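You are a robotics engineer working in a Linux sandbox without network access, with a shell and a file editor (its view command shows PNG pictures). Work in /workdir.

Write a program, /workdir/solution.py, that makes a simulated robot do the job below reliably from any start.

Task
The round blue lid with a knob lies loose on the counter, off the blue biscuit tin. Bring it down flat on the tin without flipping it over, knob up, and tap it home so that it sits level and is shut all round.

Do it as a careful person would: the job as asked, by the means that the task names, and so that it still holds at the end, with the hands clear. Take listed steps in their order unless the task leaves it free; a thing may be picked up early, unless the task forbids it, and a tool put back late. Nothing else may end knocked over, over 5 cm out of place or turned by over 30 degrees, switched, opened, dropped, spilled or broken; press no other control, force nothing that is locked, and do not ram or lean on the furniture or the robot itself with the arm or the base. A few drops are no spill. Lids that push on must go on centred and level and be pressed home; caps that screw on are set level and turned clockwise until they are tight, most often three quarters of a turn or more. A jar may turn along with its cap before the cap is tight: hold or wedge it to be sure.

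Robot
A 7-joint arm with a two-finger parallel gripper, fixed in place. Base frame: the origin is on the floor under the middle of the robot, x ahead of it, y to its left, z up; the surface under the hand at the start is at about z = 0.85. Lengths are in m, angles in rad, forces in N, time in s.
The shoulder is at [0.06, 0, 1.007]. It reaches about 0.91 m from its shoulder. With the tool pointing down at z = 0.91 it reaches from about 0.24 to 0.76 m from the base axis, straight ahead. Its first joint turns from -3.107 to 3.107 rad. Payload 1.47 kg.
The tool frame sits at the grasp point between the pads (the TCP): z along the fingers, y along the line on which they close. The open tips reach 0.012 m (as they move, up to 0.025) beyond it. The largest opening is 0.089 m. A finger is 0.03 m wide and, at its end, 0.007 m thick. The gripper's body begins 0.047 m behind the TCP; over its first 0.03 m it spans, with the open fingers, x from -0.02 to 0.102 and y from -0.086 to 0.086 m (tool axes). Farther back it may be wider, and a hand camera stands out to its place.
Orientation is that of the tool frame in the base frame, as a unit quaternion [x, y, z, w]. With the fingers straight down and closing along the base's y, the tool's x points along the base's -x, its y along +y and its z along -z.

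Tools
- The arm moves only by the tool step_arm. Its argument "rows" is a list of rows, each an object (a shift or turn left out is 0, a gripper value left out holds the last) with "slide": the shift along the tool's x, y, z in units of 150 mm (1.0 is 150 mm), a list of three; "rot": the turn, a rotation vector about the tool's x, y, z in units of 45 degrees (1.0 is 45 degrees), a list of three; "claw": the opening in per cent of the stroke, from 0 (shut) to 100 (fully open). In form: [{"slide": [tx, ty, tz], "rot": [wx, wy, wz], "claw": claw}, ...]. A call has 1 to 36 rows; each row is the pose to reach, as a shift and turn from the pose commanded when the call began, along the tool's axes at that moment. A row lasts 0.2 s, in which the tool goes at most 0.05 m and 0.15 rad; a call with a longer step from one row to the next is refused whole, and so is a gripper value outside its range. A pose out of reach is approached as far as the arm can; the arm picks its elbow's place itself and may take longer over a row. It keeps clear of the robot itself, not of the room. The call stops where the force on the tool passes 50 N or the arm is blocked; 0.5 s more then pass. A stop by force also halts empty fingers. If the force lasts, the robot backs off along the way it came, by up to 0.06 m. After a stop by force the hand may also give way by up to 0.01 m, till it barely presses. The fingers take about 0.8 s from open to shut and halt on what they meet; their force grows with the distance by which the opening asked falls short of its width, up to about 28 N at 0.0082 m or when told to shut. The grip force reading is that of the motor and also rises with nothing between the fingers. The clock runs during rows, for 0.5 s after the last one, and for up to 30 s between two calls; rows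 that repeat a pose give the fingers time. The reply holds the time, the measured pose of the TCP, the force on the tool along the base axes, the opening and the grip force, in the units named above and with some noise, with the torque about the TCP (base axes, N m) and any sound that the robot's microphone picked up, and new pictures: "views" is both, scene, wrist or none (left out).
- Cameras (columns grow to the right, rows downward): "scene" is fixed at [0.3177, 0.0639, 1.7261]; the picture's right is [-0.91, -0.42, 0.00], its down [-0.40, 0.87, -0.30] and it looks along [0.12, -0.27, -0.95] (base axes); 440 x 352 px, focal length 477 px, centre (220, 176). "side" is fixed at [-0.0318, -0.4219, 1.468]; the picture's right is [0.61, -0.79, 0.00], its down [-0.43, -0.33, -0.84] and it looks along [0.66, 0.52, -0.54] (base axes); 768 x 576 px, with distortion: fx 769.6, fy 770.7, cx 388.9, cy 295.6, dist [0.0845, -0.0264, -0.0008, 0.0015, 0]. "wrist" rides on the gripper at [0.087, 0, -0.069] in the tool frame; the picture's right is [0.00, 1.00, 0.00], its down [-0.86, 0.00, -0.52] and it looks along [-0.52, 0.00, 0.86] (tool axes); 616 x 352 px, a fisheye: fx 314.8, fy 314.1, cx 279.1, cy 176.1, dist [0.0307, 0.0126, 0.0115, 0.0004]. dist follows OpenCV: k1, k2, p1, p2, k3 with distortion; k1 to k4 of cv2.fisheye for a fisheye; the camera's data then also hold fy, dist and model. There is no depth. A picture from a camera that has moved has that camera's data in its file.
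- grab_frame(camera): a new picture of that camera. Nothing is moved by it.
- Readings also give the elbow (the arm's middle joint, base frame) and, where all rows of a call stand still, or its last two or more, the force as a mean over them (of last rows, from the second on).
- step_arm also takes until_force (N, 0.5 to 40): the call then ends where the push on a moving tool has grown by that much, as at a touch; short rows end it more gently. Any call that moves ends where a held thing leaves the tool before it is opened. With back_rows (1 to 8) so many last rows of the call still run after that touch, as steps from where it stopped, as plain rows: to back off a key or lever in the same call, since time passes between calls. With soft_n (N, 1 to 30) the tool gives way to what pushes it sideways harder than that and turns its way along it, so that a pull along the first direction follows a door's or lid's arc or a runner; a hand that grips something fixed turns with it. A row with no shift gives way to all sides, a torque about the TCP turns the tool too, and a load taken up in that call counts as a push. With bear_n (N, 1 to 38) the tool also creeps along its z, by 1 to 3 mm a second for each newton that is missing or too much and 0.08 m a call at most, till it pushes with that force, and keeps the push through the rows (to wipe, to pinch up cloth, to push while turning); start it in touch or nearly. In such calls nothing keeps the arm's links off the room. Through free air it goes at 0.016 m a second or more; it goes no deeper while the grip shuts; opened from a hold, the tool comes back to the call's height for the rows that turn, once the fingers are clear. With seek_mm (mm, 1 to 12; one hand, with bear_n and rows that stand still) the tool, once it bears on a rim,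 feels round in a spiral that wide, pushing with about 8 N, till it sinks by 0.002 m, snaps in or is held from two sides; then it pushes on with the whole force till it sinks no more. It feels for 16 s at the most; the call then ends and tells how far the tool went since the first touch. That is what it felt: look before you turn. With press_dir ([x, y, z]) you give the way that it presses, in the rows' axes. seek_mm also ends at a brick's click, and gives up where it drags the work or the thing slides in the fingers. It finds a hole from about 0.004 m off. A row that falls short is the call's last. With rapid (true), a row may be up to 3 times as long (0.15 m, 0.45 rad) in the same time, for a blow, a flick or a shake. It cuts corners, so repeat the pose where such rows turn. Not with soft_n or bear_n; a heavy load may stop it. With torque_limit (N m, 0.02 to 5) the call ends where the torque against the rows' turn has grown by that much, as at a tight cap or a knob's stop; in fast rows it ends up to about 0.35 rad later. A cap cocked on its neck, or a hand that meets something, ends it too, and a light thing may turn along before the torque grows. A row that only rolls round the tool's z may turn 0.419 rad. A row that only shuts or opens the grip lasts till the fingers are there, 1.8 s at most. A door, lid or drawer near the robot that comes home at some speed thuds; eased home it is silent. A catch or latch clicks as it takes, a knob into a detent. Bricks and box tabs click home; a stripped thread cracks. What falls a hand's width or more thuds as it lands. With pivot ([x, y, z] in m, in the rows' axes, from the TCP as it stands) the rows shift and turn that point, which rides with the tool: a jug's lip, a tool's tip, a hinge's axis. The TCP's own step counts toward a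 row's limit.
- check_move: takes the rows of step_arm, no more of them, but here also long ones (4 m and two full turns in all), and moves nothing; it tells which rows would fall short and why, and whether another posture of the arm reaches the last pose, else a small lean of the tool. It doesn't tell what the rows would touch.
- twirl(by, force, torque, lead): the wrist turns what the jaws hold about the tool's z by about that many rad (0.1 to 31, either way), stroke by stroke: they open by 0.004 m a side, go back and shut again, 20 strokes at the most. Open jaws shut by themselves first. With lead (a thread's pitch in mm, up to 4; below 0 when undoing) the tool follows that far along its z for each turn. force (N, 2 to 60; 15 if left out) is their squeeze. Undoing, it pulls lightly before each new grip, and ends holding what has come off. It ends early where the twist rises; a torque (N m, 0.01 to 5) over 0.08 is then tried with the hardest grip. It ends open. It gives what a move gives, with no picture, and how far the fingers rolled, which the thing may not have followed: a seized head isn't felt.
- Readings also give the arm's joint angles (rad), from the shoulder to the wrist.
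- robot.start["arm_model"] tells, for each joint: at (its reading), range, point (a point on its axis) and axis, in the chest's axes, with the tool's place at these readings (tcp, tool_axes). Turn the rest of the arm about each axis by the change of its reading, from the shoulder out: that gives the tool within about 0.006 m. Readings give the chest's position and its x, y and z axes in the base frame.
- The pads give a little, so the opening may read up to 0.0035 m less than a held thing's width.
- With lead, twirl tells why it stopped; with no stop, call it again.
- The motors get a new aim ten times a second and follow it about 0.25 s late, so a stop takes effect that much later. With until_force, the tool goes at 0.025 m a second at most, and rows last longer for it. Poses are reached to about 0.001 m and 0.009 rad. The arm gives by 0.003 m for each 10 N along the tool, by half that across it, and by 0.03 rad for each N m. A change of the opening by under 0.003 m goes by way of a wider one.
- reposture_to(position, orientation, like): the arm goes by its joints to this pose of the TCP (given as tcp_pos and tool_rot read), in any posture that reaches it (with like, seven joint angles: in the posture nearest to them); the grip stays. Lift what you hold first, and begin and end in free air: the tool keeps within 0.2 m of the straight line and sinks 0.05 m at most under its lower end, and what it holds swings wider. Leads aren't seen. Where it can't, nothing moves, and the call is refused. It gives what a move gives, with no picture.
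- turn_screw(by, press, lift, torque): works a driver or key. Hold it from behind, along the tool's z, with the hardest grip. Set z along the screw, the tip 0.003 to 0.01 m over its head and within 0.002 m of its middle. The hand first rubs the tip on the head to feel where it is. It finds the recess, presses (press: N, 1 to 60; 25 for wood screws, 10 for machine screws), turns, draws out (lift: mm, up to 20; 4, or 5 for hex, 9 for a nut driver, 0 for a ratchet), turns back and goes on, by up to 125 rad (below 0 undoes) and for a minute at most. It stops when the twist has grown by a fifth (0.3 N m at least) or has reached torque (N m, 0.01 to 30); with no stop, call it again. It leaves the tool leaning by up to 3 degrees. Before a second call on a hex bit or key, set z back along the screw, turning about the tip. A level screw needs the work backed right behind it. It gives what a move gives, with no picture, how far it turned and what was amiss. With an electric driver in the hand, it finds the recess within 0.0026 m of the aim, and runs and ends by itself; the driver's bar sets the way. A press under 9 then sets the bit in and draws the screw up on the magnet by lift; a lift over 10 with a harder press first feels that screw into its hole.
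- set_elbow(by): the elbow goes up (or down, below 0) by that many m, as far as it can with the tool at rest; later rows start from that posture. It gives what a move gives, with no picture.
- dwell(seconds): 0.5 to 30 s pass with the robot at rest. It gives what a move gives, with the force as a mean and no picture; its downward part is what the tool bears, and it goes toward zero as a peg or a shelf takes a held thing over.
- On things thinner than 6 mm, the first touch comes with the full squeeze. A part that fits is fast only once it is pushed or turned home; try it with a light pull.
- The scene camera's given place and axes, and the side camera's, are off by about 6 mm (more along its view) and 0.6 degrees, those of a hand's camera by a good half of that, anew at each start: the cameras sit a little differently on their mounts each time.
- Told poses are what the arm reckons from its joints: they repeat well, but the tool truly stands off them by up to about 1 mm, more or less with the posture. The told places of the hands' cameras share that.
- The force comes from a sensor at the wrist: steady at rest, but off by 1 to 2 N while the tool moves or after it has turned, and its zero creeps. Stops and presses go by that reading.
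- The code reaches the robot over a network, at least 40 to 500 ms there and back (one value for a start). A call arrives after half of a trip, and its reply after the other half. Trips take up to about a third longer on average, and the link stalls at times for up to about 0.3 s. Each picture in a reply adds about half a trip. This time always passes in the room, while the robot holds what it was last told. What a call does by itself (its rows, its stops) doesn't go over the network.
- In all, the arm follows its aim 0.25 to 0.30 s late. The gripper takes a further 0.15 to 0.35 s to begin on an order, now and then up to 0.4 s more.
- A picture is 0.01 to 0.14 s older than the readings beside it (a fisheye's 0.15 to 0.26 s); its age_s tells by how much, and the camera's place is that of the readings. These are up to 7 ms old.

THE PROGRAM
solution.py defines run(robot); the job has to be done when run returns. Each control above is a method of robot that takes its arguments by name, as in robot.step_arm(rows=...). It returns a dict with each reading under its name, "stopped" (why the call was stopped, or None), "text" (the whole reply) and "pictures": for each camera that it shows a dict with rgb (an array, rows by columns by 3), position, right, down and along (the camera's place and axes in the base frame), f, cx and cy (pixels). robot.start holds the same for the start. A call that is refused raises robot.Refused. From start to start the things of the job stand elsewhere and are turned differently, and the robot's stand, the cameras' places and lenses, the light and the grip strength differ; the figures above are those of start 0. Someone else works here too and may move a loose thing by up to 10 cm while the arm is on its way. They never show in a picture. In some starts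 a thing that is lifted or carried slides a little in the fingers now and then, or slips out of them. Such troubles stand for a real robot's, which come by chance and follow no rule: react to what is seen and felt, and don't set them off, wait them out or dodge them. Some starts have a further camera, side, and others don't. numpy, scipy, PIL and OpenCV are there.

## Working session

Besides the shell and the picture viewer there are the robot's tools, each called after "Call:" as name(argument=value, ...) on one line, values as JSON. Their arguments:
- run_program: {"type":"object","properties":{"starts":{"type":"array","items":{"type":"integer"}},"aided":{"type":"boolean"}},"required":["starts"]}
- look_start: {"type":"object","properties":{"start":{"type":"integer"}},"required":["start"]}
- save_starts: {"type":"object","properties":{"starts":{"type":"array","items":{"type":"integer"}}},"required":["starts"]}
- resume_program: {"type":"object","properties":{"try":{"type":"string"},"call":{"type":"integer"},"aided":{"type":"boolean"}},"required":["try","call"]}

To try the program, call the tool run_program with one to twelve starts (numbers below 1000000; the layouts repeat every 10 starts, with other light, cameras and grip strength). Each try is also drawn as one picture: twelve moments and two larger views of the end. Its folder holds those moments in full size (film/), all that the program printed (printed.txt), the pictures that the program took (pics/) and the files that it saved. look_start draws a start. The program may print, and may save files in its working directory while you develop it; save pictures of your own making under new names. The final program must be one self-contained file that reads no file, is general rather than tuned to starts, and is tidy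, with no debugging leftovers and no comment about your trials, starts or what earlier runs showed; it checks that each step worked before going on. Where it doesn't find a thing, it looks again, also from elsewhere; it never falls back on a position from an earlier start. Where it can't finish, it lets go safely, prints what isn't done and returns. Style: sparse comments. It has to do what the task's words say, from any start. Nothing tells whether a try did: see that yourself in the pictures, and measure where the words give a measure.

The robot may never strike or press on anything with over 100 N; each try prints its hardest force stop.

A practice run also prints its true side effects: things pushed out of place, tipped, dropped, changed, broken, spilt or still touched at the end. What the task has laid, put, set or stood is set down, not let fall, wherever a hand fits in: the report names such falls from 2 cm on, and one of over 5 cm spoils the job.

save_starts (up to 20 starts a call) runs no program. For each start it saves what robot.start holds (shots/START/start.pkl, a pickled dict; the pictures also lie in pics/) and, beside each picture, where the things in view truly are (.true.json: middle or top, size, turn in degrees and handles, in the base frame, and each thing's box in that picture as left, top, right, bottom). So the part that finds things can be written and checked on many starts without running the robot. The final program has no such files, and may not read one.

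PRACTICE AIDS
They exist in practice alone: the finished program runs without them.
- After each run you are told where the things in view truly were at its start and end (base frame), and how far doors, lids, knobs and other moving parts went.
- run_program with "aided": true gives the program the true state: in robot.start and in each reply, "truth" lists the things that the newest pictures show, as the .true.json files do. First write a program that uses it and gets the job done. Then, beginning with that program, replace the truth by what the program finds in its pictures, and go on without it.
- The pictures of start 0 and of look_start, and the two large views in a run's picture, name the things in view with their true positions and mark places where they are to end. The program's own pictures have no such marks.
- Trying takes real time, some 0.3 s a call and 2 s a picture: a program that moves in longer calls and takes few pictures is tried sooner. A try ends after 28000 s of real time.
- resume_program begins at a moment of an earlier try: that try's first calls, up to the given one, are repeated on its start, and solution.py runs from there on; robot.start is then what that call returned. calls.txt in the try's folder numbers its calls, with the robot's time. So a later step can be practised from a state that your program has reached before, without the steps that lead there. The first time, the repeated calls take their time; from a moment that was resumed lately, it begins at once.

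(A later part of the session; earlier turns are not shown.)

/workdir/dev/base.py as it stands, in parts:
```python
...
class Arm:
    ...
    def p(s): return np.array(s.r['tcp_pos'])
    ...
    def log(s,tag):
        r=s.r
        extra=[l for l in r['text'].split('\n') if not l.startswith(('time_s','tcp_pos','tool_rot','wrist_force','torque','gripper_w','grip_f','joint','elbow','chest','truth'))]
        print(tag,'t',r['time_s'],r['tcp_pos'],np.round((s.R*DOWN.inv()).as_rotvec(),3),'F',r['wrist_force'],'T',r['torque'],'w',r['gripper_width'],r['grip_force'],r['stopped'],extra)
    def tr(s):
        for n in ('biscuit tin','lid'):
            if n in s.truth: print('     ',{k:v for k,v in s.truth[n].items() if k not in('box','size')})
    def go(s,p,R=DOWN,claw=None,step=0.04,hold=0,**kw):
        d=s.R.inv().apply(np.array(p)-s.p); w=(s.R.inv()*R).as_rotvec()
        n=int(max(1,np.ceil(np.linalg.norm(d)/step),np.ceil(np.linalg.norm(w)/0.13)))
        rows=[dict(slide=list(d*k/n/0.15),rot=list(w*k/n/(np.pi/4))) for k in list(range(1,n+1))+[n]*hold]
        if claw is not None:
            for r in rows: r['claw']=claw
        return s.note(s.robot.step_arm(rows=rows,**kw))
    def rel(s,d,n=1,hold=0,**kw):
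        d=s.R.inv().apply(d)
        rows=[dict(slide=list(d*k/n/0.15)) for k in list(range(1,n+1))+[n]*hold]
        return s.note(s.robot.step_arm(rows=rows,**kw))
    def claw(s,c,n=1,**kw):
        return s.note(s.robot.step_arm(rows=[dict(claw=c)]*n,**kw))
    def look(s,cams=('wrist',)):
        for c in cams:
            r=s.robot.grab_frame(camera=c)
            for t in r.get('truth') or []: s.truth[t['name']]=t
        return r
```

```bash
cd /workdir/runs/002_start0; ls . pics; grep -v "biscuit" printed.txt | cut -c1-230 | head -80; cat pics/001*.json | head -c 600
```

```text
.:
calls.txt
film
film.png
pics
printed.txt
solution.py

pics:
000_scene.json
000_scene.png
000_side.json
000_side.png
000_wrist.json
000_wrist.png
001_wrist.json
001_wrist.png
002_wrist.json
002_wrist.png
003_wrist.json
003_wrist.png
005_wrist.json
005_wrist.png
006_wrist.json
006_wrist.png
013_wrist.json
013_wrist.png
017_side.json
017_side.png
019_wrist.json
019_wrist.png
020_wrist.json
020_wrist.png
022_wrist.json
022_wrist.png
023_side.json
023_side.png
024_scene.json
024_scene.png
024_wrist.json
024_wrist.png
025_side.json
025_side.png
026_wrist.json
026_wrist.png
027_wrist.json
027_wrist.png
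029_side.json
029_side.png
031_wrist.json
031_wrist.png
036_wrist.json
036_wrist.png
041_wrist.json
041_wrist.png
046_wrist.json
046_wrist.png
051_wrist.json
051_wrist.png
056_wrist.json
056_wrist.png
061_wrist.json
061_wrist.png
066_wrist.json
066_wrist.png
071_wrist.json
071_wrist.png
076_wrist.json
076_wrist.png
077_side.json
077_side.png
078_wrist.json
078_wrist.png
081_scene.json
081_scene.png
081_wrist.json
081_wrist.png
082_side.json
082_side.png
      {'name': 'lid', 'centre': [0.54, -0.24, 0.867], 'yaw': -90.0, 'tilt': 0, 'foot_top_z': [0.85, 0.884], 'handles': [[0.54, -0.24, 0.879]]}
view t 1.9 [0.4371, -0.0246, 1.105] [0.    0.002 0.   ] F [-0.1, -0.2, 0.0] T [0.02, -0.03, 0.0] w 0.0888 0.0 None ['mean force: [0.13, 0.31, -0.36]']
view t 4.1 [0.4768, -0.025, 1.0346] [0.    0.002 0.   ] F [-0.1, 0.0, -0.4] T [-0.01, -0.01, -0.01] w 0.0888 0.0 None ['mean force: [0.32, -0.15, -0.39]']
view t 6.9 [0.5004, -0.2407, 1.0365] [ 0.    -0.008  0.   ] F [0.0, 0.1, -0.2] T [-0.02, -0.01, 0.01] w 0.0888 0.0 None ['mean force: [-0.02, -0.36, -0.13]']
view t 9.2 [0.5394, -0.2398, 0.9654] [ 0.004  0.002 -0.002] F [0.1, 0.0, -0.1] T [-0.02, 0.02, 0.01] w 0.0888 0.0 None ['mean force: [0.31, -0.08, -0.43]']
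dict_keys(['stopped', 'text', 'taken', 'truth', 'pictures']) taken
closed t 12.4 [0.5398, -0.1899, 0.9203] [-0.006  0.004  0.004] F [-0.1, -0.1, 0.0] T [0.01, -0.02, 0.0] w 0.0 23.0 None ['mean force: [-0.06, -0.02, -0.29]']
touch lid t 16.7 [0.5403, -0.19, 0.892] [-0.006  0.004  0.004] F [-0.4, 0.2, 0.6] T [-0.02, -0.01, 0.0] w 0.0 22.7 stopped in row 17: the force on the tool changed by as much as was asked; the commanded pose now lies on the row's 
dwell t 18.2 [0.5403, -0.19, 0.8921] [-0.006  0.004  0.004] F [0.0, 0.2, 0.1] T [-0.02, 0.02, -0.01] w 0.0 22.6 None ['mean force: [-0.12, 0.22, 0.08]']
touch knob t 24.8 [0.5398, -0.2402, 0.9076] [0.002 0.002 0.006] F [-0.5, -0.1, 0.2] T [0.03, -0.04, 0.01] w 0.0 22.4 stopped in row 13: the force on the tool changed by as much as was asked; the commanded pose now lies on the row'
dwell t 26.2 [0.5398, -0.2403, 0.9076] [0.002 0.002 0.004] F [-0.4, -0.1, -0.1] T [0.03, -0.04, 0.01] w 0.0 22.5 None ['mean force: [-0.27, -0.14, -0.11]']
open t 29.7 [0.5397, -0.2399, 0.9298] [ 0.002  0.002 -0.002] F [-0.4, -0.1, -0.2] T [0.01, -0.06, 0.0] w 0.0443 0.0 None ['mean force: [-0.26, 0.0, -0.29]']
down t 32.4 [0.5395, -0.2401, 0.8926] [ 0.002  0.002 -0.002] F [0.1, -0.2, 0.1] T [0.02, 0.03, 0.01] w 0.0443 0.0 None []
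grip t 35.0 [0.5397, -0.2404, 0.8932] [-0.004  0.    -0.002] F [0.5, 0.1, 1.0] T [-0.13, 0.04, -0.03] w 0.0212 28.0 None ['mean force: [0.27, 0.15, 0.81]']
      {'name': 'lid', 'centre': [0.54, -0.24, 0.867], 'yaw': -90.0, 'tilt': 0, 'foot_top_z': [0.85, 0.884], 'handles': [[0.54, -0.24, 0.879]]}
lift t 38.5 [0.54, -0.2403, 1.0127] [-0.004  0.    -0.002] F [0.1, 0.0, -1.1] T [0.0, 0.03, -0.01] w 0.0212 27.5 None ['mean force: [0.04, 0.04, -0.94]']
      {'name': 'lid', 'centre': [0.54, -0.24, 0.986], 'yaw': -90.0, 'tilt': 1, 'foot_top_z': [0.968, 1.004], 'handles': [[0.54, -0.24, 0.999]]}
off [ 0.      0.0003 -0.0267]
over t 42.5 [0.4762, -0.0256, 1.0129] [0.002 0.002 0.006] F [0.3, -0.1, -1.0] T [0.02, 0.05, 0.0] w 0.0212 27.9 None ['mean force: [0.25, 0.37, -1.03]']
      {'name': 'lid', 'centre': [0.476, -0.025, 0.986], 'yaw': -90.0, 'tilt': 1, 'foot_top_z': [0.968, 1.005], 'handles': [[0.476, -0.026, 0.999]]}
near t 44.7 [0.4771, -0.0251, 0.9835] [-0.006  0.    -0.004] F [-0.1, -0.1, -1.1] T [0.01, 0.0, 0.01] w 0.0212 28.3 None ['mean force: [0.19, -0.18, -1.21]']
      {'name': 'lid', 'centre': [0.477, -0.025, 0.957], 'yaw': -90.0, 'tilt': 1, 'foot_top_z': [0.939, 0.975], 'handles': [[0.477, -0.025, 0.97]]}
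d0 t 47.1 [0.4772, -0.0253, 0.9822] [-0.006  0.    -0.004] F [-0.1, -0.1, -0.9] T [0.01, -0.01, 0.0] w 0.0212 27.7 None ['mean force: [-0.13, 0.01, -0.9]']
      {'name': 'lid', 'centre': [0.478, -0.025, 0.956], 'yaw': -90.0, 'tilt': 1, 'foot_top_z': [0.938, 0.974], 'handles': [[0.477, -0.025, 0.968]]}
d1 t 49.4 [0.4774, -0.0254, 0.9816] [-0.006  0.    -0.004] F [0.2, 0.0, -1.1] T [0.0, 0.04, 0.0] w 0.0212 27.8 None ['mean force: [-0.01, 0.02, -0.99]']
d2 t 50.9 [0.4774, -0.0252, 0.9805] [-0.006  0.    -0.004] F [0.3, 0.1, -0.9] T [0.0, 0.05, 0.0] w 0.0212 28.1 None ['mean force: [0.3, 0.1, -0.96]']
d3 t 52.5 [0.4775, -0.0252, 0.9796] [-0.006  0.    -0.004] F [0.3, 0.2, -1.1] T [-0.02, 0.06, 0.0] w 0.0212 27.9 None ['mean force: [0.34, 0.06, -1.16]']
      {'name': 'lid', 'centre': [0.478, -0.025, 0.953], 'yaw': -90.0, 'tilt': 1, 'foot_top_z': [0.935, 0.971], 'handles': [[0.478, -0.025, 0.966]]}
d4 t 54.6 [0.4774, -0.0253, 0.9784] [-0.006  0.    -0.004] F [0.3, -0.1, -0.9] T [0.02, 0.04, 0.0] w 0.0212 28.1 None ['mean force: [0.27, -0.02, -1.0]']
d5 t 56.2 [0.4776, -0.0254, 0.9776] [-0.006  0.    -0.004] F [0.2, -0.1, -1.1] T [0.01, 0.03, 0.0] w 0.0212 28.3 None ['mean force: [0.19, 0.0, -1.0]']
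d6 t 57.8 [0.4775, -0.0252, 0.9762] [-0.006  0.    -0.004] F [0.3, 0.0, -0.8] T [0.0, 0.06, 0.01] w 0.0212 28.1 None ['mean force: [0.29, -0.12, -1.03]']
      {'name': 'lid', 'centre': [0.478, -0.025, 0.95], 'yaw': -90.0, 'tilt': 1, 'foot_top_z': [0.932, 0.968], 'handles': [[0.478, -0.025, 0.962]]}
d7 t 60.0 [0.4775, -0.0253, 0.9756] [-0.006  0.    -0.004] F [0.2, 0.0, -0.8] T [0.0, 0.04, 0.0] w 0.0212 27.6 None ['mean force: [0.18, 0.09, -0.91]']
d8 t 61.6 [0.4775, -0.0252, 0.9748] [-0.006  0.    -0.004] F [-0.2, 0.1, -1.0] T [-0.01, -0.02, 0.01] w 0.0212 27.4 None ['mean force: [-0.19, 0.15, -0.96]']
d9 t 63.2 [0.4775, -0.0252, 0.9733] [-0.006  0.    -0.004] F [0.1, 0.1, -1.0] T [0.0, 0.01, 0.0] w 0.0212 27.7 None ['mean force: [-0.03, 0.14, -1.03]']
      {'name': 'lid', 'centre': [0.478, -0.025, 0.947], 'yaw': -90.0, 'tilt': 0, 'foot_top_z': [0.929, 0.965], 'handles': [[0.478, -0.025, 0.959]]}
d10 t 65.3 [0.4776, -0.0252, 0.9725] [-0.006  0.    -0.004] F [0.1, -0.1, -0.8] T [0.03, 0.03, 0.0] w 0.0212 28.3 None ['mean force: [0.06, -0.04, -0.92]']
d11 t 66.9 [0.4777, -0.0254, 0.9716] [-0.006  0.    -0.004] F [0.2, -0.2, -1.2] T [0.03, 0.05, 0.01] w 0.0212 27.7 None ['mean force: [0.15, -0.05, -0.98]']
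d12 t 68.5 [0.4773, -0.025, 0.9703] [-0.006  0.    -0.004] F [0.0, 0.2, -1.2] T [-0.03, 0.02, 0.0] w 0.0212 27.6 None ['mean force: [0.12, 0.19, -1.12]']
      {'name': 'lid', 'centre': [0.478, -0.025, 0.944], 'yaw': -90.0, 'tilt': 0, 'foot_top_z': [0.926, 0.962], 'handles': [[0.478, -0.025, 0.956]]}
d13 t 70.9 [0.4778, -0.0251, 0.9696] [-0.006  0.    -0.004] F [-0.1, 0.1, -1.1] T [-0.01, 0.0, 0.0] w 0.0212 28.2 None ['mean force: [-0.1, 0.15, -1.21]']
d14 t 72.4 [0.4777, -0.0252, 0.9688] [-0.006  0.    -0.004] F [-0.1, 0.2, -1.0] T [-0.02, -0.01, 0.01] w 0.0212 27.5 None ['mean force: [-0.09, 0.07, -1.01]']
d15 t 74.0 [0.4776, -0.025, 0.9673] [-0.006  0.    -0.004] F [-0.5, 0.1, -1.1] T [-0.01, 0.03, -0.01] w 0.0212 27.8 None ['mean force: [-0.35, 0.17, -1.13]']
      {'name': 'lid', 'centre': [0.478, -0.025, 0.941], 'yaw': -90.0, 'tilt': 0, 'foot_top_z': [0.923, 0.958], 'handles': [[0.478, -0.025, 0.953]]}
d16 t 76.2 [0.4774, -0.0251, 0.9669] [-0.006  0.    -0.004] F [-0.1, 0.1, -0.8] T [-0.02, 0.04, 0.0] w 0.0212 27.9 None ['mean force: [-0.22, -0.01, -0.92]']
d17 t 77.8 [0.4773, -0.025, 0.9654] [-0.004  0.    -0.004] F [0.0, 0.2, 0.0] T [0.0, 0.04, 0.01] w 0.0212 28.1 None ['mean force: [-0.09, 0.12, -0.15]']
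d18 t 79.3 [0.4773, -0.025, 0.9653] [-0.006  0.    -0.004] F [-0.3, 0.2, 2.6] T [-0.01, 0.04, 0.0] w 0.0212 27.6 None ['mean force: [-0.49, 0.15, 1.96]']
      {'name': 'lid', 'centre': [0.478, -0.025, 0.939], 'yaw': -90.0, 'tilt': 0, 'foot_top_z': [0.922, 0.956], 'handles': [[0.478, -0.025, 0.951]]}
d19 t 81.5 [0.4773, -0.025, 0.9653] [-0.006 -0.002 -0.004] F [-0.2, 0.0, 2.7] T [0.02, 0.01, 0.0] w 0.0212 27.6 None ['mean force: [-0.19, 0.07, 2.79]']
d20 t 83.0 [0.4774, -0.025, 0.9652] [-0.006 -0.002 -0.004] F [-0.8, 0.1, 4.6] T [0.02, 0.04, 0.0] w 0.0212 27.6 None ['mean force: [-0.84, 0.13, 4.65]']
d21 t 84.6 [0.4775, -0.0251, 0.9651] [-0.006 -0.002 -0.004] F [-1.3, 0.0, 6.6] T [0.03, 0.09, 0.0] w 0.0212 27.3 None ['mean force: [-1.49, 0.27, 6.41]']
      {'name': 'lid', 'centre': [0.478, -0.025, 0.939], 'yaw': -90.0, 'tilt': 0, 'foot_top_z': [0.922, 0.956], 'handles': [[0.478, -0.025, 0.951]]}
d22 t 86.8 [0.4773, -0.0254, 0.9645] [-0.006 -0.002 -0.004] F [-3.3, 0.5, 7.3] T [0.0, 0.07, 0.0] w 0.0212 27.9 None ['mean force: [-3.41, 0.42, 7.22]', 'heard: snap']
d23 t 88.4 [0.4773, -0.0254, 0.9644] [-0.006 -0.002 -0.004] F [-2.8, 0.4, 8.4] T [0.02, 0.11, 0.0] w 0.0212 28.5 None ['mean force: [-2.98, 0.46, 8.57]']
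d24 t 90.0 [0.4774, -0.0254, 0.9644] [-0.006 -0.004 -0.004] F [-3.9, 0.5, 10.3] T [0.04, 0.08, -0.01] w 0.0212 28.1 None ['mean force: [-3.97, 0.54, 10.37]']
      {'name': 'lid', 'centre': [0.477, -0.025, 0.938], 'yaw': -90.0, 'tilt': 0, 'foot_top_z': [0.921, 0.955], 'handles': [[0.477, -0.025, 0.95]]}
d25 t 92.2 [0.4775, -0.0254, 0.9644] [-0.006 -0.004 -0.004] F [-4.6, 0.5, 12.2] T [0.07, 0.12, 0.0] w 0.0212 27.7 None ['mean force: [-4.78, 0.64, 12.24]']
d26 t 93.7 [0.4776, -0.0254, 0.9644] [-0.006 -0.004 -0.004] F [-5.6, 0.6, 14.1] T [0.05, 0.13, 0.0] w 0.0212 27.9 None ['mean force: [-5.68, 0.74, 14.23]']
d27 t 95.2 [0.4777, -0.0254, 0.9644] [-0.006 -0.004 -0.004] F [-6.4, 0.8, 16.0] T [0.05, 0.17, 0.0] w 0.0212 27.6 None ['mean force: [-6.6, 0.86, 16.03]']
      {'name': 'lid', 'centre': [0.478, -0.025, 0.938], 'yaw': -90.0, 'tilt': 0, 'foot_top_z': [0.921, 0.955], 'handles': [[0.478, -0.025, 0.95]]}
      {'name': 'lid', 'centre': [0.478, -0.025, 0.938], 'yaw': -90.0, 'tilt': 0, 'foot_top_z': [0.921, 0.955], 'handles': [[0.478, -0.025, 0.95]]}
open t 99.4 [0.4783, -0.0248, 0.9637] [-0.006 -0.004 -0.004] F [0.2, 0.0, 0.1] T [0.0, 0.04, -0.01] w 0.0447 0.0 None ['mean force: [0.11, -0.08, 0.1]']
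      {'name': 'lid', 'centre': [0.478, -0.025, 0.937], 'yaw': -90.0, 'tilt': 0, 'foot_top_z': [0.92, 0.954], 'handles': [[0.478, -0.025, 0.95]]}
{"position": [0.3511, -0.0231, 1.1739], "right": [0.0004, 1.0, 0.0002], "down": [0.8562, -0.0005, 0.5166], "along": [0.5166, -0.0001, -0.8562], "f": 314.8, "cx": 279.1, "cy": 176.1, "fy": 314.1, "dist": [0.0307, 0.0126, 0.0115, 0.0004], "model": "fisheye", "age_s": 0.233}
```

View /workdir/runs/002_start0/film.png

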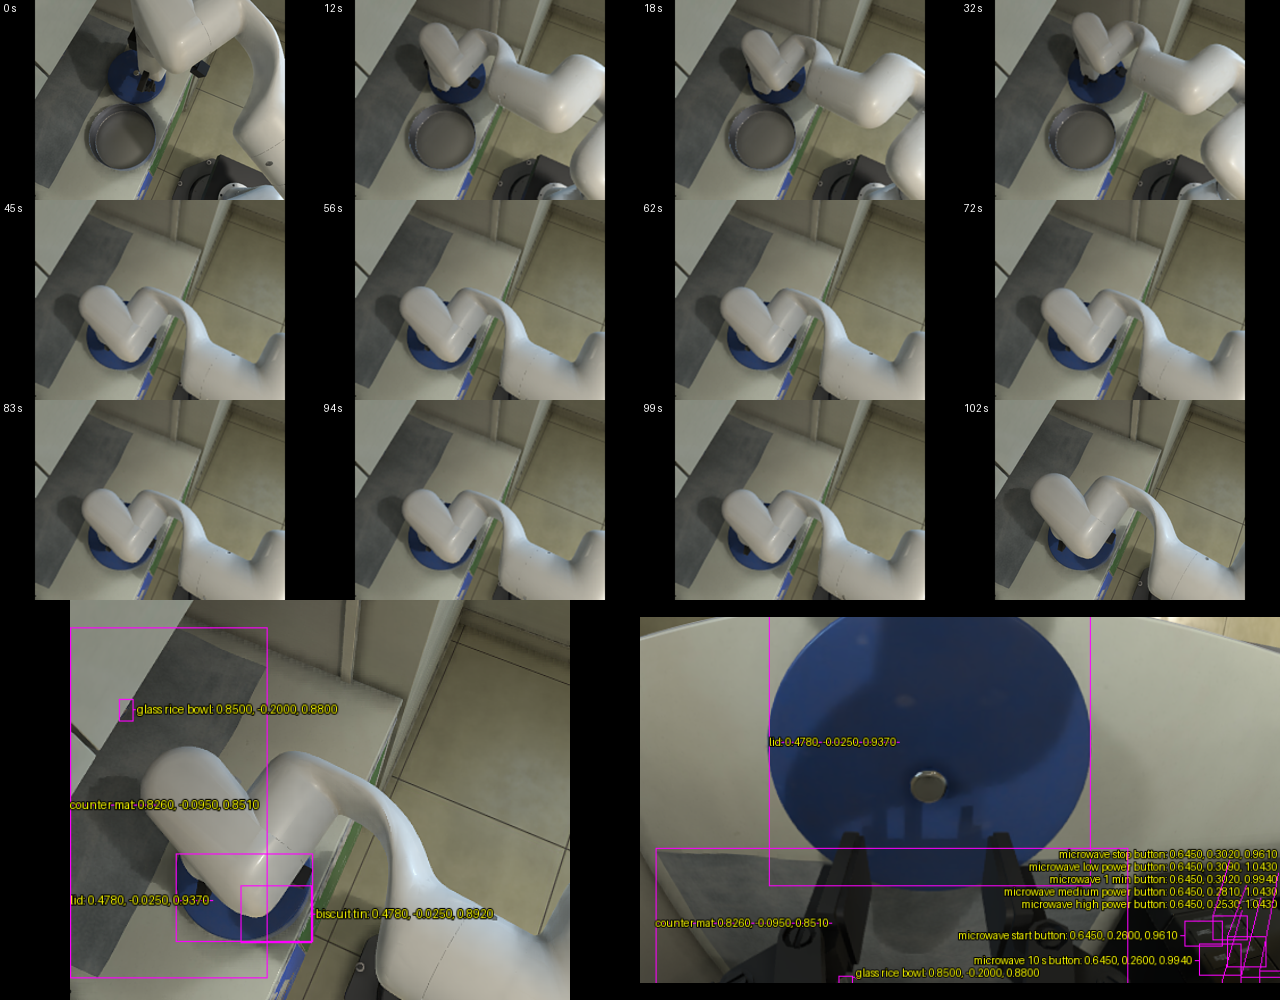

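```bash
cd /workdir; cat > dev/mont.py <<'E'
import sys,cv2,numpy as np
out,cols,*fs=sys.argv[1:]; cols=int(cols)
ims=[cv2.imread(f) for f in fs]; h,w=ims[0].shape[:2]
ims=[cv2.putText(cv2.resize(i,(w,h)),f[-32:],(3,14),0,0.45,(0,255,255),1) for i,f in zip(ims,fs)]
ims+=[ims[0]*0]*(-len(ims)%cols)
cv2.imwrite(out,np.vstack([np.hstack(ims[i:i+cols]) for i in range(0,len(ims),cols)]))
E
cd runs/002_start0/pics; python3 /workdir/dev/mont.py /tmp/a.png 3 0{01,02,03,05,13,19,20,22,24,26,27,81}_wrist.png;  python3 /workdir/dev/mont.py /tmp/b.png 2 0{23,25,29,82}_side.png; grep "touch lid" ../printed.txt
```

```text
touch lid t 16.7 [0.5403, -0.19, 0.892] [-0.006  0.004  0.004] F [-0.4, 0.2, 0.6] T [-0.02, -0.01, 0.0] w 0.0 22.7 stopped in row 17: the force on the tool changed by as much as was asked; the commanded pose now lies on the row's line, as far along as the tool got ["stopped in row 17: the force on the tool changed by as much as was asked; the commanded pose now lies on the row's line, as far along as the tool got"]
```

View /tmp/a.png

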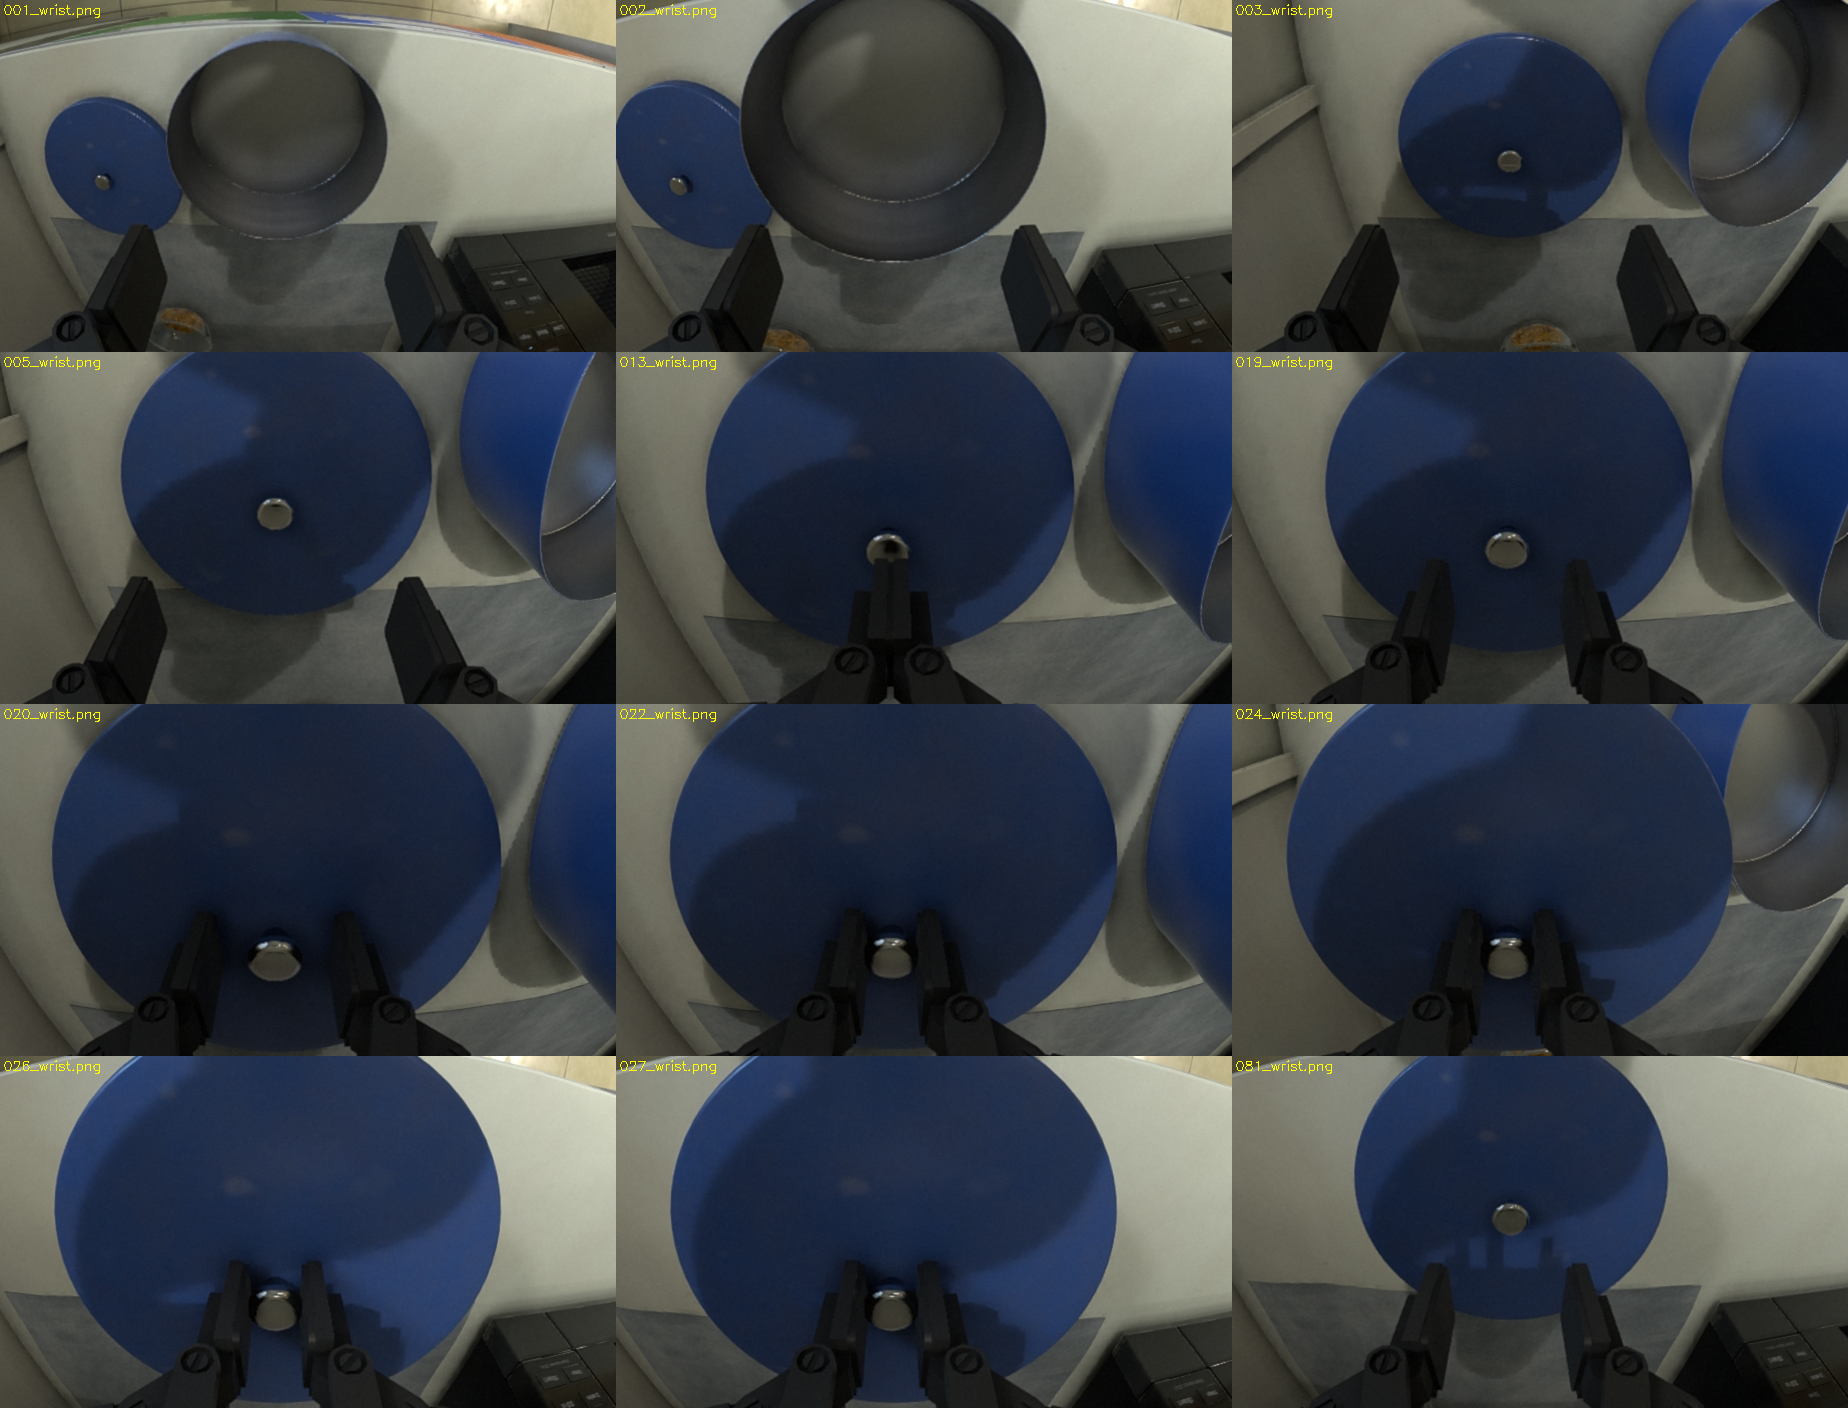

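View /tmp/b.png

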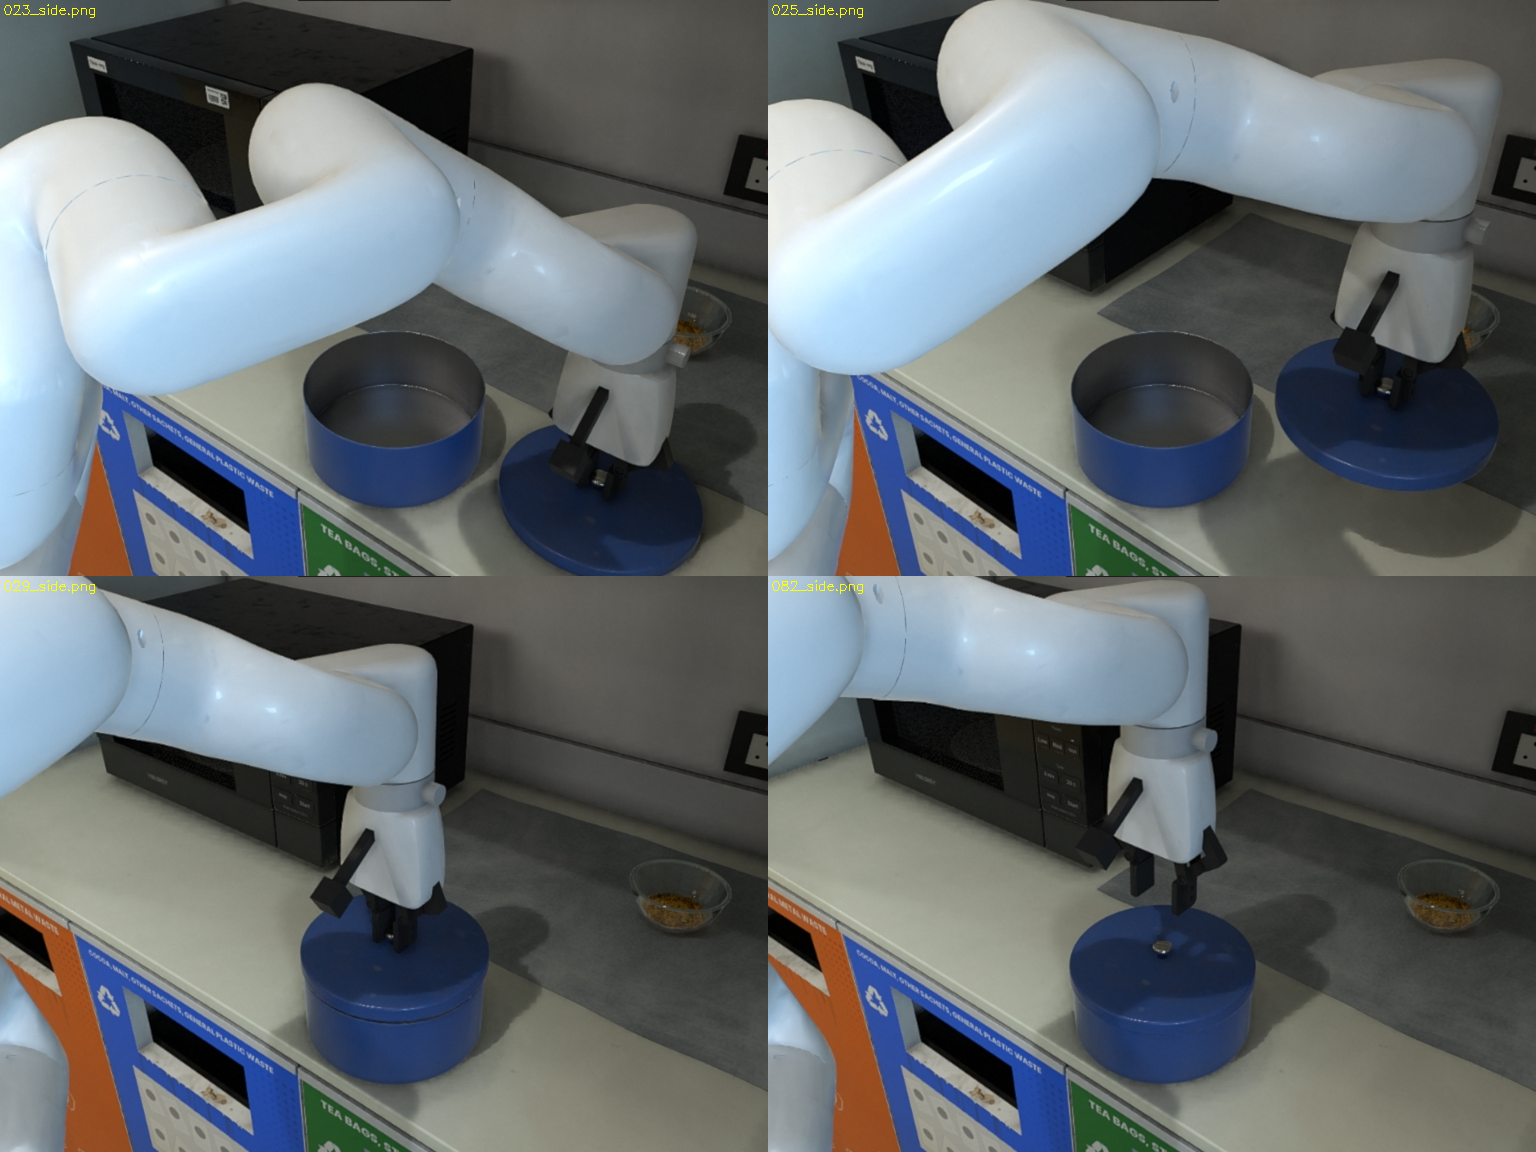

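```bash
cd /workdir; sed -n 18,32p runs/002_start0/calls.txt | cut -c1-200; cat > dev/e2.py <<'E'
def run(robot):
    a=Arm(robot); a.look(); a.tr(); a.log('start')
    P=a.p.copy()
    for dy in (0.001,0.0015,0.002,0.0025,-0.001,-0.0015,-0.002,-0.0025,-0.004):
        a.go(P+[0,dy,0]); a.go(P+[0,dy,0])
        a.rel([0,0,-0.014],n=14,until_force=3); a.log('dy %g'%dy); a.look(); a.tr()
        a.go([a.p[0],a.p[1],P[2]])
    a.look(); T=np.array(a.truth['biscuit tin']['centre']); L=np.array(a.truth['lid']['centre'])
    a.go(a.p+[T[0]-L[0],T[1]-L[1],0])
    a.rel([0,0,-0.024],n=24,until_force=2); a.log('set'); a.look(); a.tr()
    P=a.p.copy()
    a.claw(50); a.rel([0,0,0.03],n=2); a.claw(0,views='wrist'); a.log('shut'); a.tr()
    for F in (3,15,30):
        for k in range(4):
            q=P+[0.08*np.cos(k*np.pi/2),0.08*np.sin(k*np.pi/2),0.008]
            a.go(q+[0,0,0.015]);a.go(q); a.rel([0,0,-0.025],n=20,until_force=F); a.log('tap %d %d'%(F,k)); a.go(q+[0,0,0.015],views='wrist'); a.tr()
        q=P+[0,0,0.025]
        a.go(q); a.rel([0,0,-0.025],n=20,until_force=F); a.log('tap %d knob'%(F)); a.go(q,views='wrist'); a.tr()
    a.claw(50); a.go(P+[0,0,0.001],step=0.01); a.claw(0); a.log('regrip')
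    for i in range(8):
        a.rel([0,0,0.001],hold=2,views='wrist'); a.log('pull'); a.tr()
    a.rel([0,0,-0.015],n=15,until_force=4); a.claw(50); a.rel([0,0,0.05],n=2,views='wrist'); a.tr()
E
sed -i "s/r\['stopped'\],extra)/(r['stopped'] or '')[:18],[e for e in extra if not e.startswith('stopped in')])/" dev/base.py
cat dev/base.py dev/e2.py > solution.py
```

```text
18 35.6 s grab_frame
19 38.5 s step_arm
20 39.3 s grab_frame
21 42.5 s step_arm
22 44.7 s step_arm
23 45.4 s grab_frame
24 47.1 s step_arm
25 47.6 s grab_frame
26 49.4 s step_arm
27 50.9 s step_arm
28 52.5 s step_arm
29 52.9 s grab_frame
30 54.6 s step_arm
31 56.2 s step_arm
32 57.8 s step_arm
```

Call:
resume_program(try="002_start0", call=22, aided=true)

```text
start 0: the program ran to its end; ended at 275 s after 124 calls; force stops 0; side effects: none; picture: runs/003_start0/film.png
truly, at the start (base frame, m): biscuit tin middle [0.477, -0.025, 0.892], turned 91.0 degrees; lid middle [0.54, -0.24, 0.867], turned -90.0 degrees
truly, at the end (base frame, m): biscuit tin middle [0.478, -0.024, 0.892], turned 92.0 degrees; lid middle [0.478, -0.024, 0.939], turned -90.0 degrees; microwave high power button middle [0.645, 0.253, 1.043], slid to -0.0 (shut 0.0, open 0.001); microwave 10 s button middle [0.645, 0.26, 0.994], slid to -0.0 (shut 0.0, open 0.001); microwave start button middle [0.645, 0.26, 0.961], slid to -0.0 (shut 0.0, open 0.001); microwave medium power button middle [0.645, 0.281, 1.043], slid to -0.0 (shut 0.0, open 0.001); microwave 1 min button middle [0.645, 0.302, 0.994], slid to -0.0 (shut 0.0, open 0.001); microwave stop button middle [0.645, 0.302, 0.961], slid to -0.0 (shut 0.0, open 0.001); microwave low power button middle [0.645, 0.309, 1.043], slid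 to -0.0 (shut 0.0, open 0.001); counter mat middle [0.826, -0.095, 0.851], its own corners [[0.625, 0.206, 0.851], [0.627, -0.389, 0.851], [1.029, -0.392, 0.851], [1.027, 0.204, 0.851]], 100% lying open; glass rice bowl middle [0.85, -0.2, 0.88], turned -89.0 degrees
truly, parts that move: microwave high power button slides from 0 (shut) to 1 (open) mm: -0 at the start, -0 to -0 on the way, -0 at the end; microwave 10 s button slides from 0 (shut) to 1 (open) mm: -0 at the start, -0 to -0 on the way, -0 at the end; microwave medium power button slides from 0 (shut) to 1 (open) mm: -0 at the start, -0 to -0 on the way, -0 at the end; microwave start button slides from 0 (shut) to 1 (open) mm: -0 at the start, -0 to -0 on the way, -0 at the end; microwave low power button slides from 0 (shut) to 1 (open) mm: -0 at the start, -0 to -0 on the way, -0 at the end; microwave 1 min button slides from 0 (shut) to 1 (open) mm: -0 at the start, -0 to -0 on the way, -0 at the end; microwave stop button slides from 0 (shut) to 1 (open) mm: -0 at the start, -0 to -0 on the way, -0 at the end
'name': 'lid', 'centre': [0.478, -0.024, 0.941], 'yaw': -90.0, 'tilt': 0, 'foot_top_z': [0.924, 0.958], 'handles': [[0.478, -0.024, 0.953]]}
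pull t 260.7 [0.4765, -0.0242, 0.9725] [ 0.002  0.004 -0.002] F [-0.2, 0.1, -1.0] T [-0.02, -0.02, 0.01] w 0.0212 27.6  ['mean force: [-0.12, 0.18, -1.2]']
      {'name': 'biscuit tin', 'centre': [0.478, -0.024, 0.892], 'yaw': 92.0, 'tilt': 0, 'foot_top_z': [0.85, 0.935]}
      {'name': 'lid', 'centre': [0.478, -0.024, 0.943], 'yaw': -90.0, 'tilt': 0, 'foot_top_z': [0.926, 0.96], 'handles': [[0.478, -0.024, 0.955]]}
pull t 262.5 [0.4766, -0.0241, 0.973] [ 0.002  0.004 -0.002] F [0.2, 0.2, -1.1] T [-0.04, 0.04, 0.0] w 0.0212 27.9  ['mean force: [0.09, 0.19, -1.16]']
      {'name': 'biscuit tin', 'centre': [0.478, -0.024, 0.892], 'yaw': 92.0, 'tilt': 0, 'foot_top_z': [0.85, 0.935]}
      {'name': 'lid', 'centre': [0.478, -0.024, 0.943], 'yaw': -90.0, 'tilt': 0, 'foot_top_z': [0.926, 0.96], 'handles': [[0.478, -0.024, 0.956]]}
pull t 264.2 [0.4773, -0.0242, 0.9743] [ 0.002  0.004 -0.002] F [-0.2, 0.1, -1.2] T [-0.03, 0.05, 0.01] w 0.0212 28.2  ['mean force: [0.01, 0.12, -1.2]']
      {'name': 'biscuit tin', 'centre': [0.478, -0.024, 0.892], 'yaw': 92.0, 'tilt': 0, 'foot_top_z': [0.85, 0.935]}
      {'name': 'lid', 'centre': [0.479, -0.024, 0.944], 'yaw': -90.0, 'tilt': 0, 'foot_top_z': [0.927, 0.961], 'handles': [[0.479, -0.024, 0.957]]}
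pull t 266.0 [0.4774, -0.0241, 0.9746] [ 0.002  0.004 -0.004] F [0.1, 0.3, -1.3] T [-0.06, 0.05, 0.0] w 0.0212 28.0  ['mean force: [0.0, 0.13, -1.31]']
      {'name': 'biscuit tin', 'centre': [0.478, -0.024, 0.892], 'yaw': 92.0, 'tilt': 0, 'foot_top_z': [0.85, 0.935]}
      {'name': 'lid', 'centre': [0.479, -0.024, 0.945], 'yaw': -90.0, 'tilt': 0, 'foot_top_z': [0.928, 0.962], 'handles': [[0.479, -0.024, 0.957]]}
pull t 267.7 [0.4772, -0.0238, 0.9764] [ 0.002  0.004 -0.002] F [-0.1, -0.1, -1.2] T [0.01, -0.01, 0.01] w 0.0212 27.8  ['mean force: [-0.03, -0.06, -1.22]']
      {'name': 'biscuit tin', 'centre': [0.478, -0.024, 0.892], 'yaw': 92.0, 'tilt': 0, 'foot_top_z': [0.85, 0.935]}
      {'name': 'lid', 'centre': [0.479, -0.024, 0.947], 'yaw': -90.0, 'tilt': 0, 'foot_top_z': [0.93, 0.964], 'handles': [[0.479, -0.024, 0.959]]}
      {'name': 'biscuit tin', 'centre': [0.478, -0.024, 0.892], 'yaw': 92.0, 'tilt': 0, 'foot_top_z': [0.85, 0.935]}
      {'name': 'lid', 'centre': [0.478, -0.024, 0.939], 'yaw': -90.0, 'tilt': 0, 'foot_top_z': [0.922, 0.956], 'handles': [[0.478, -0.024, 0.952]]}
```

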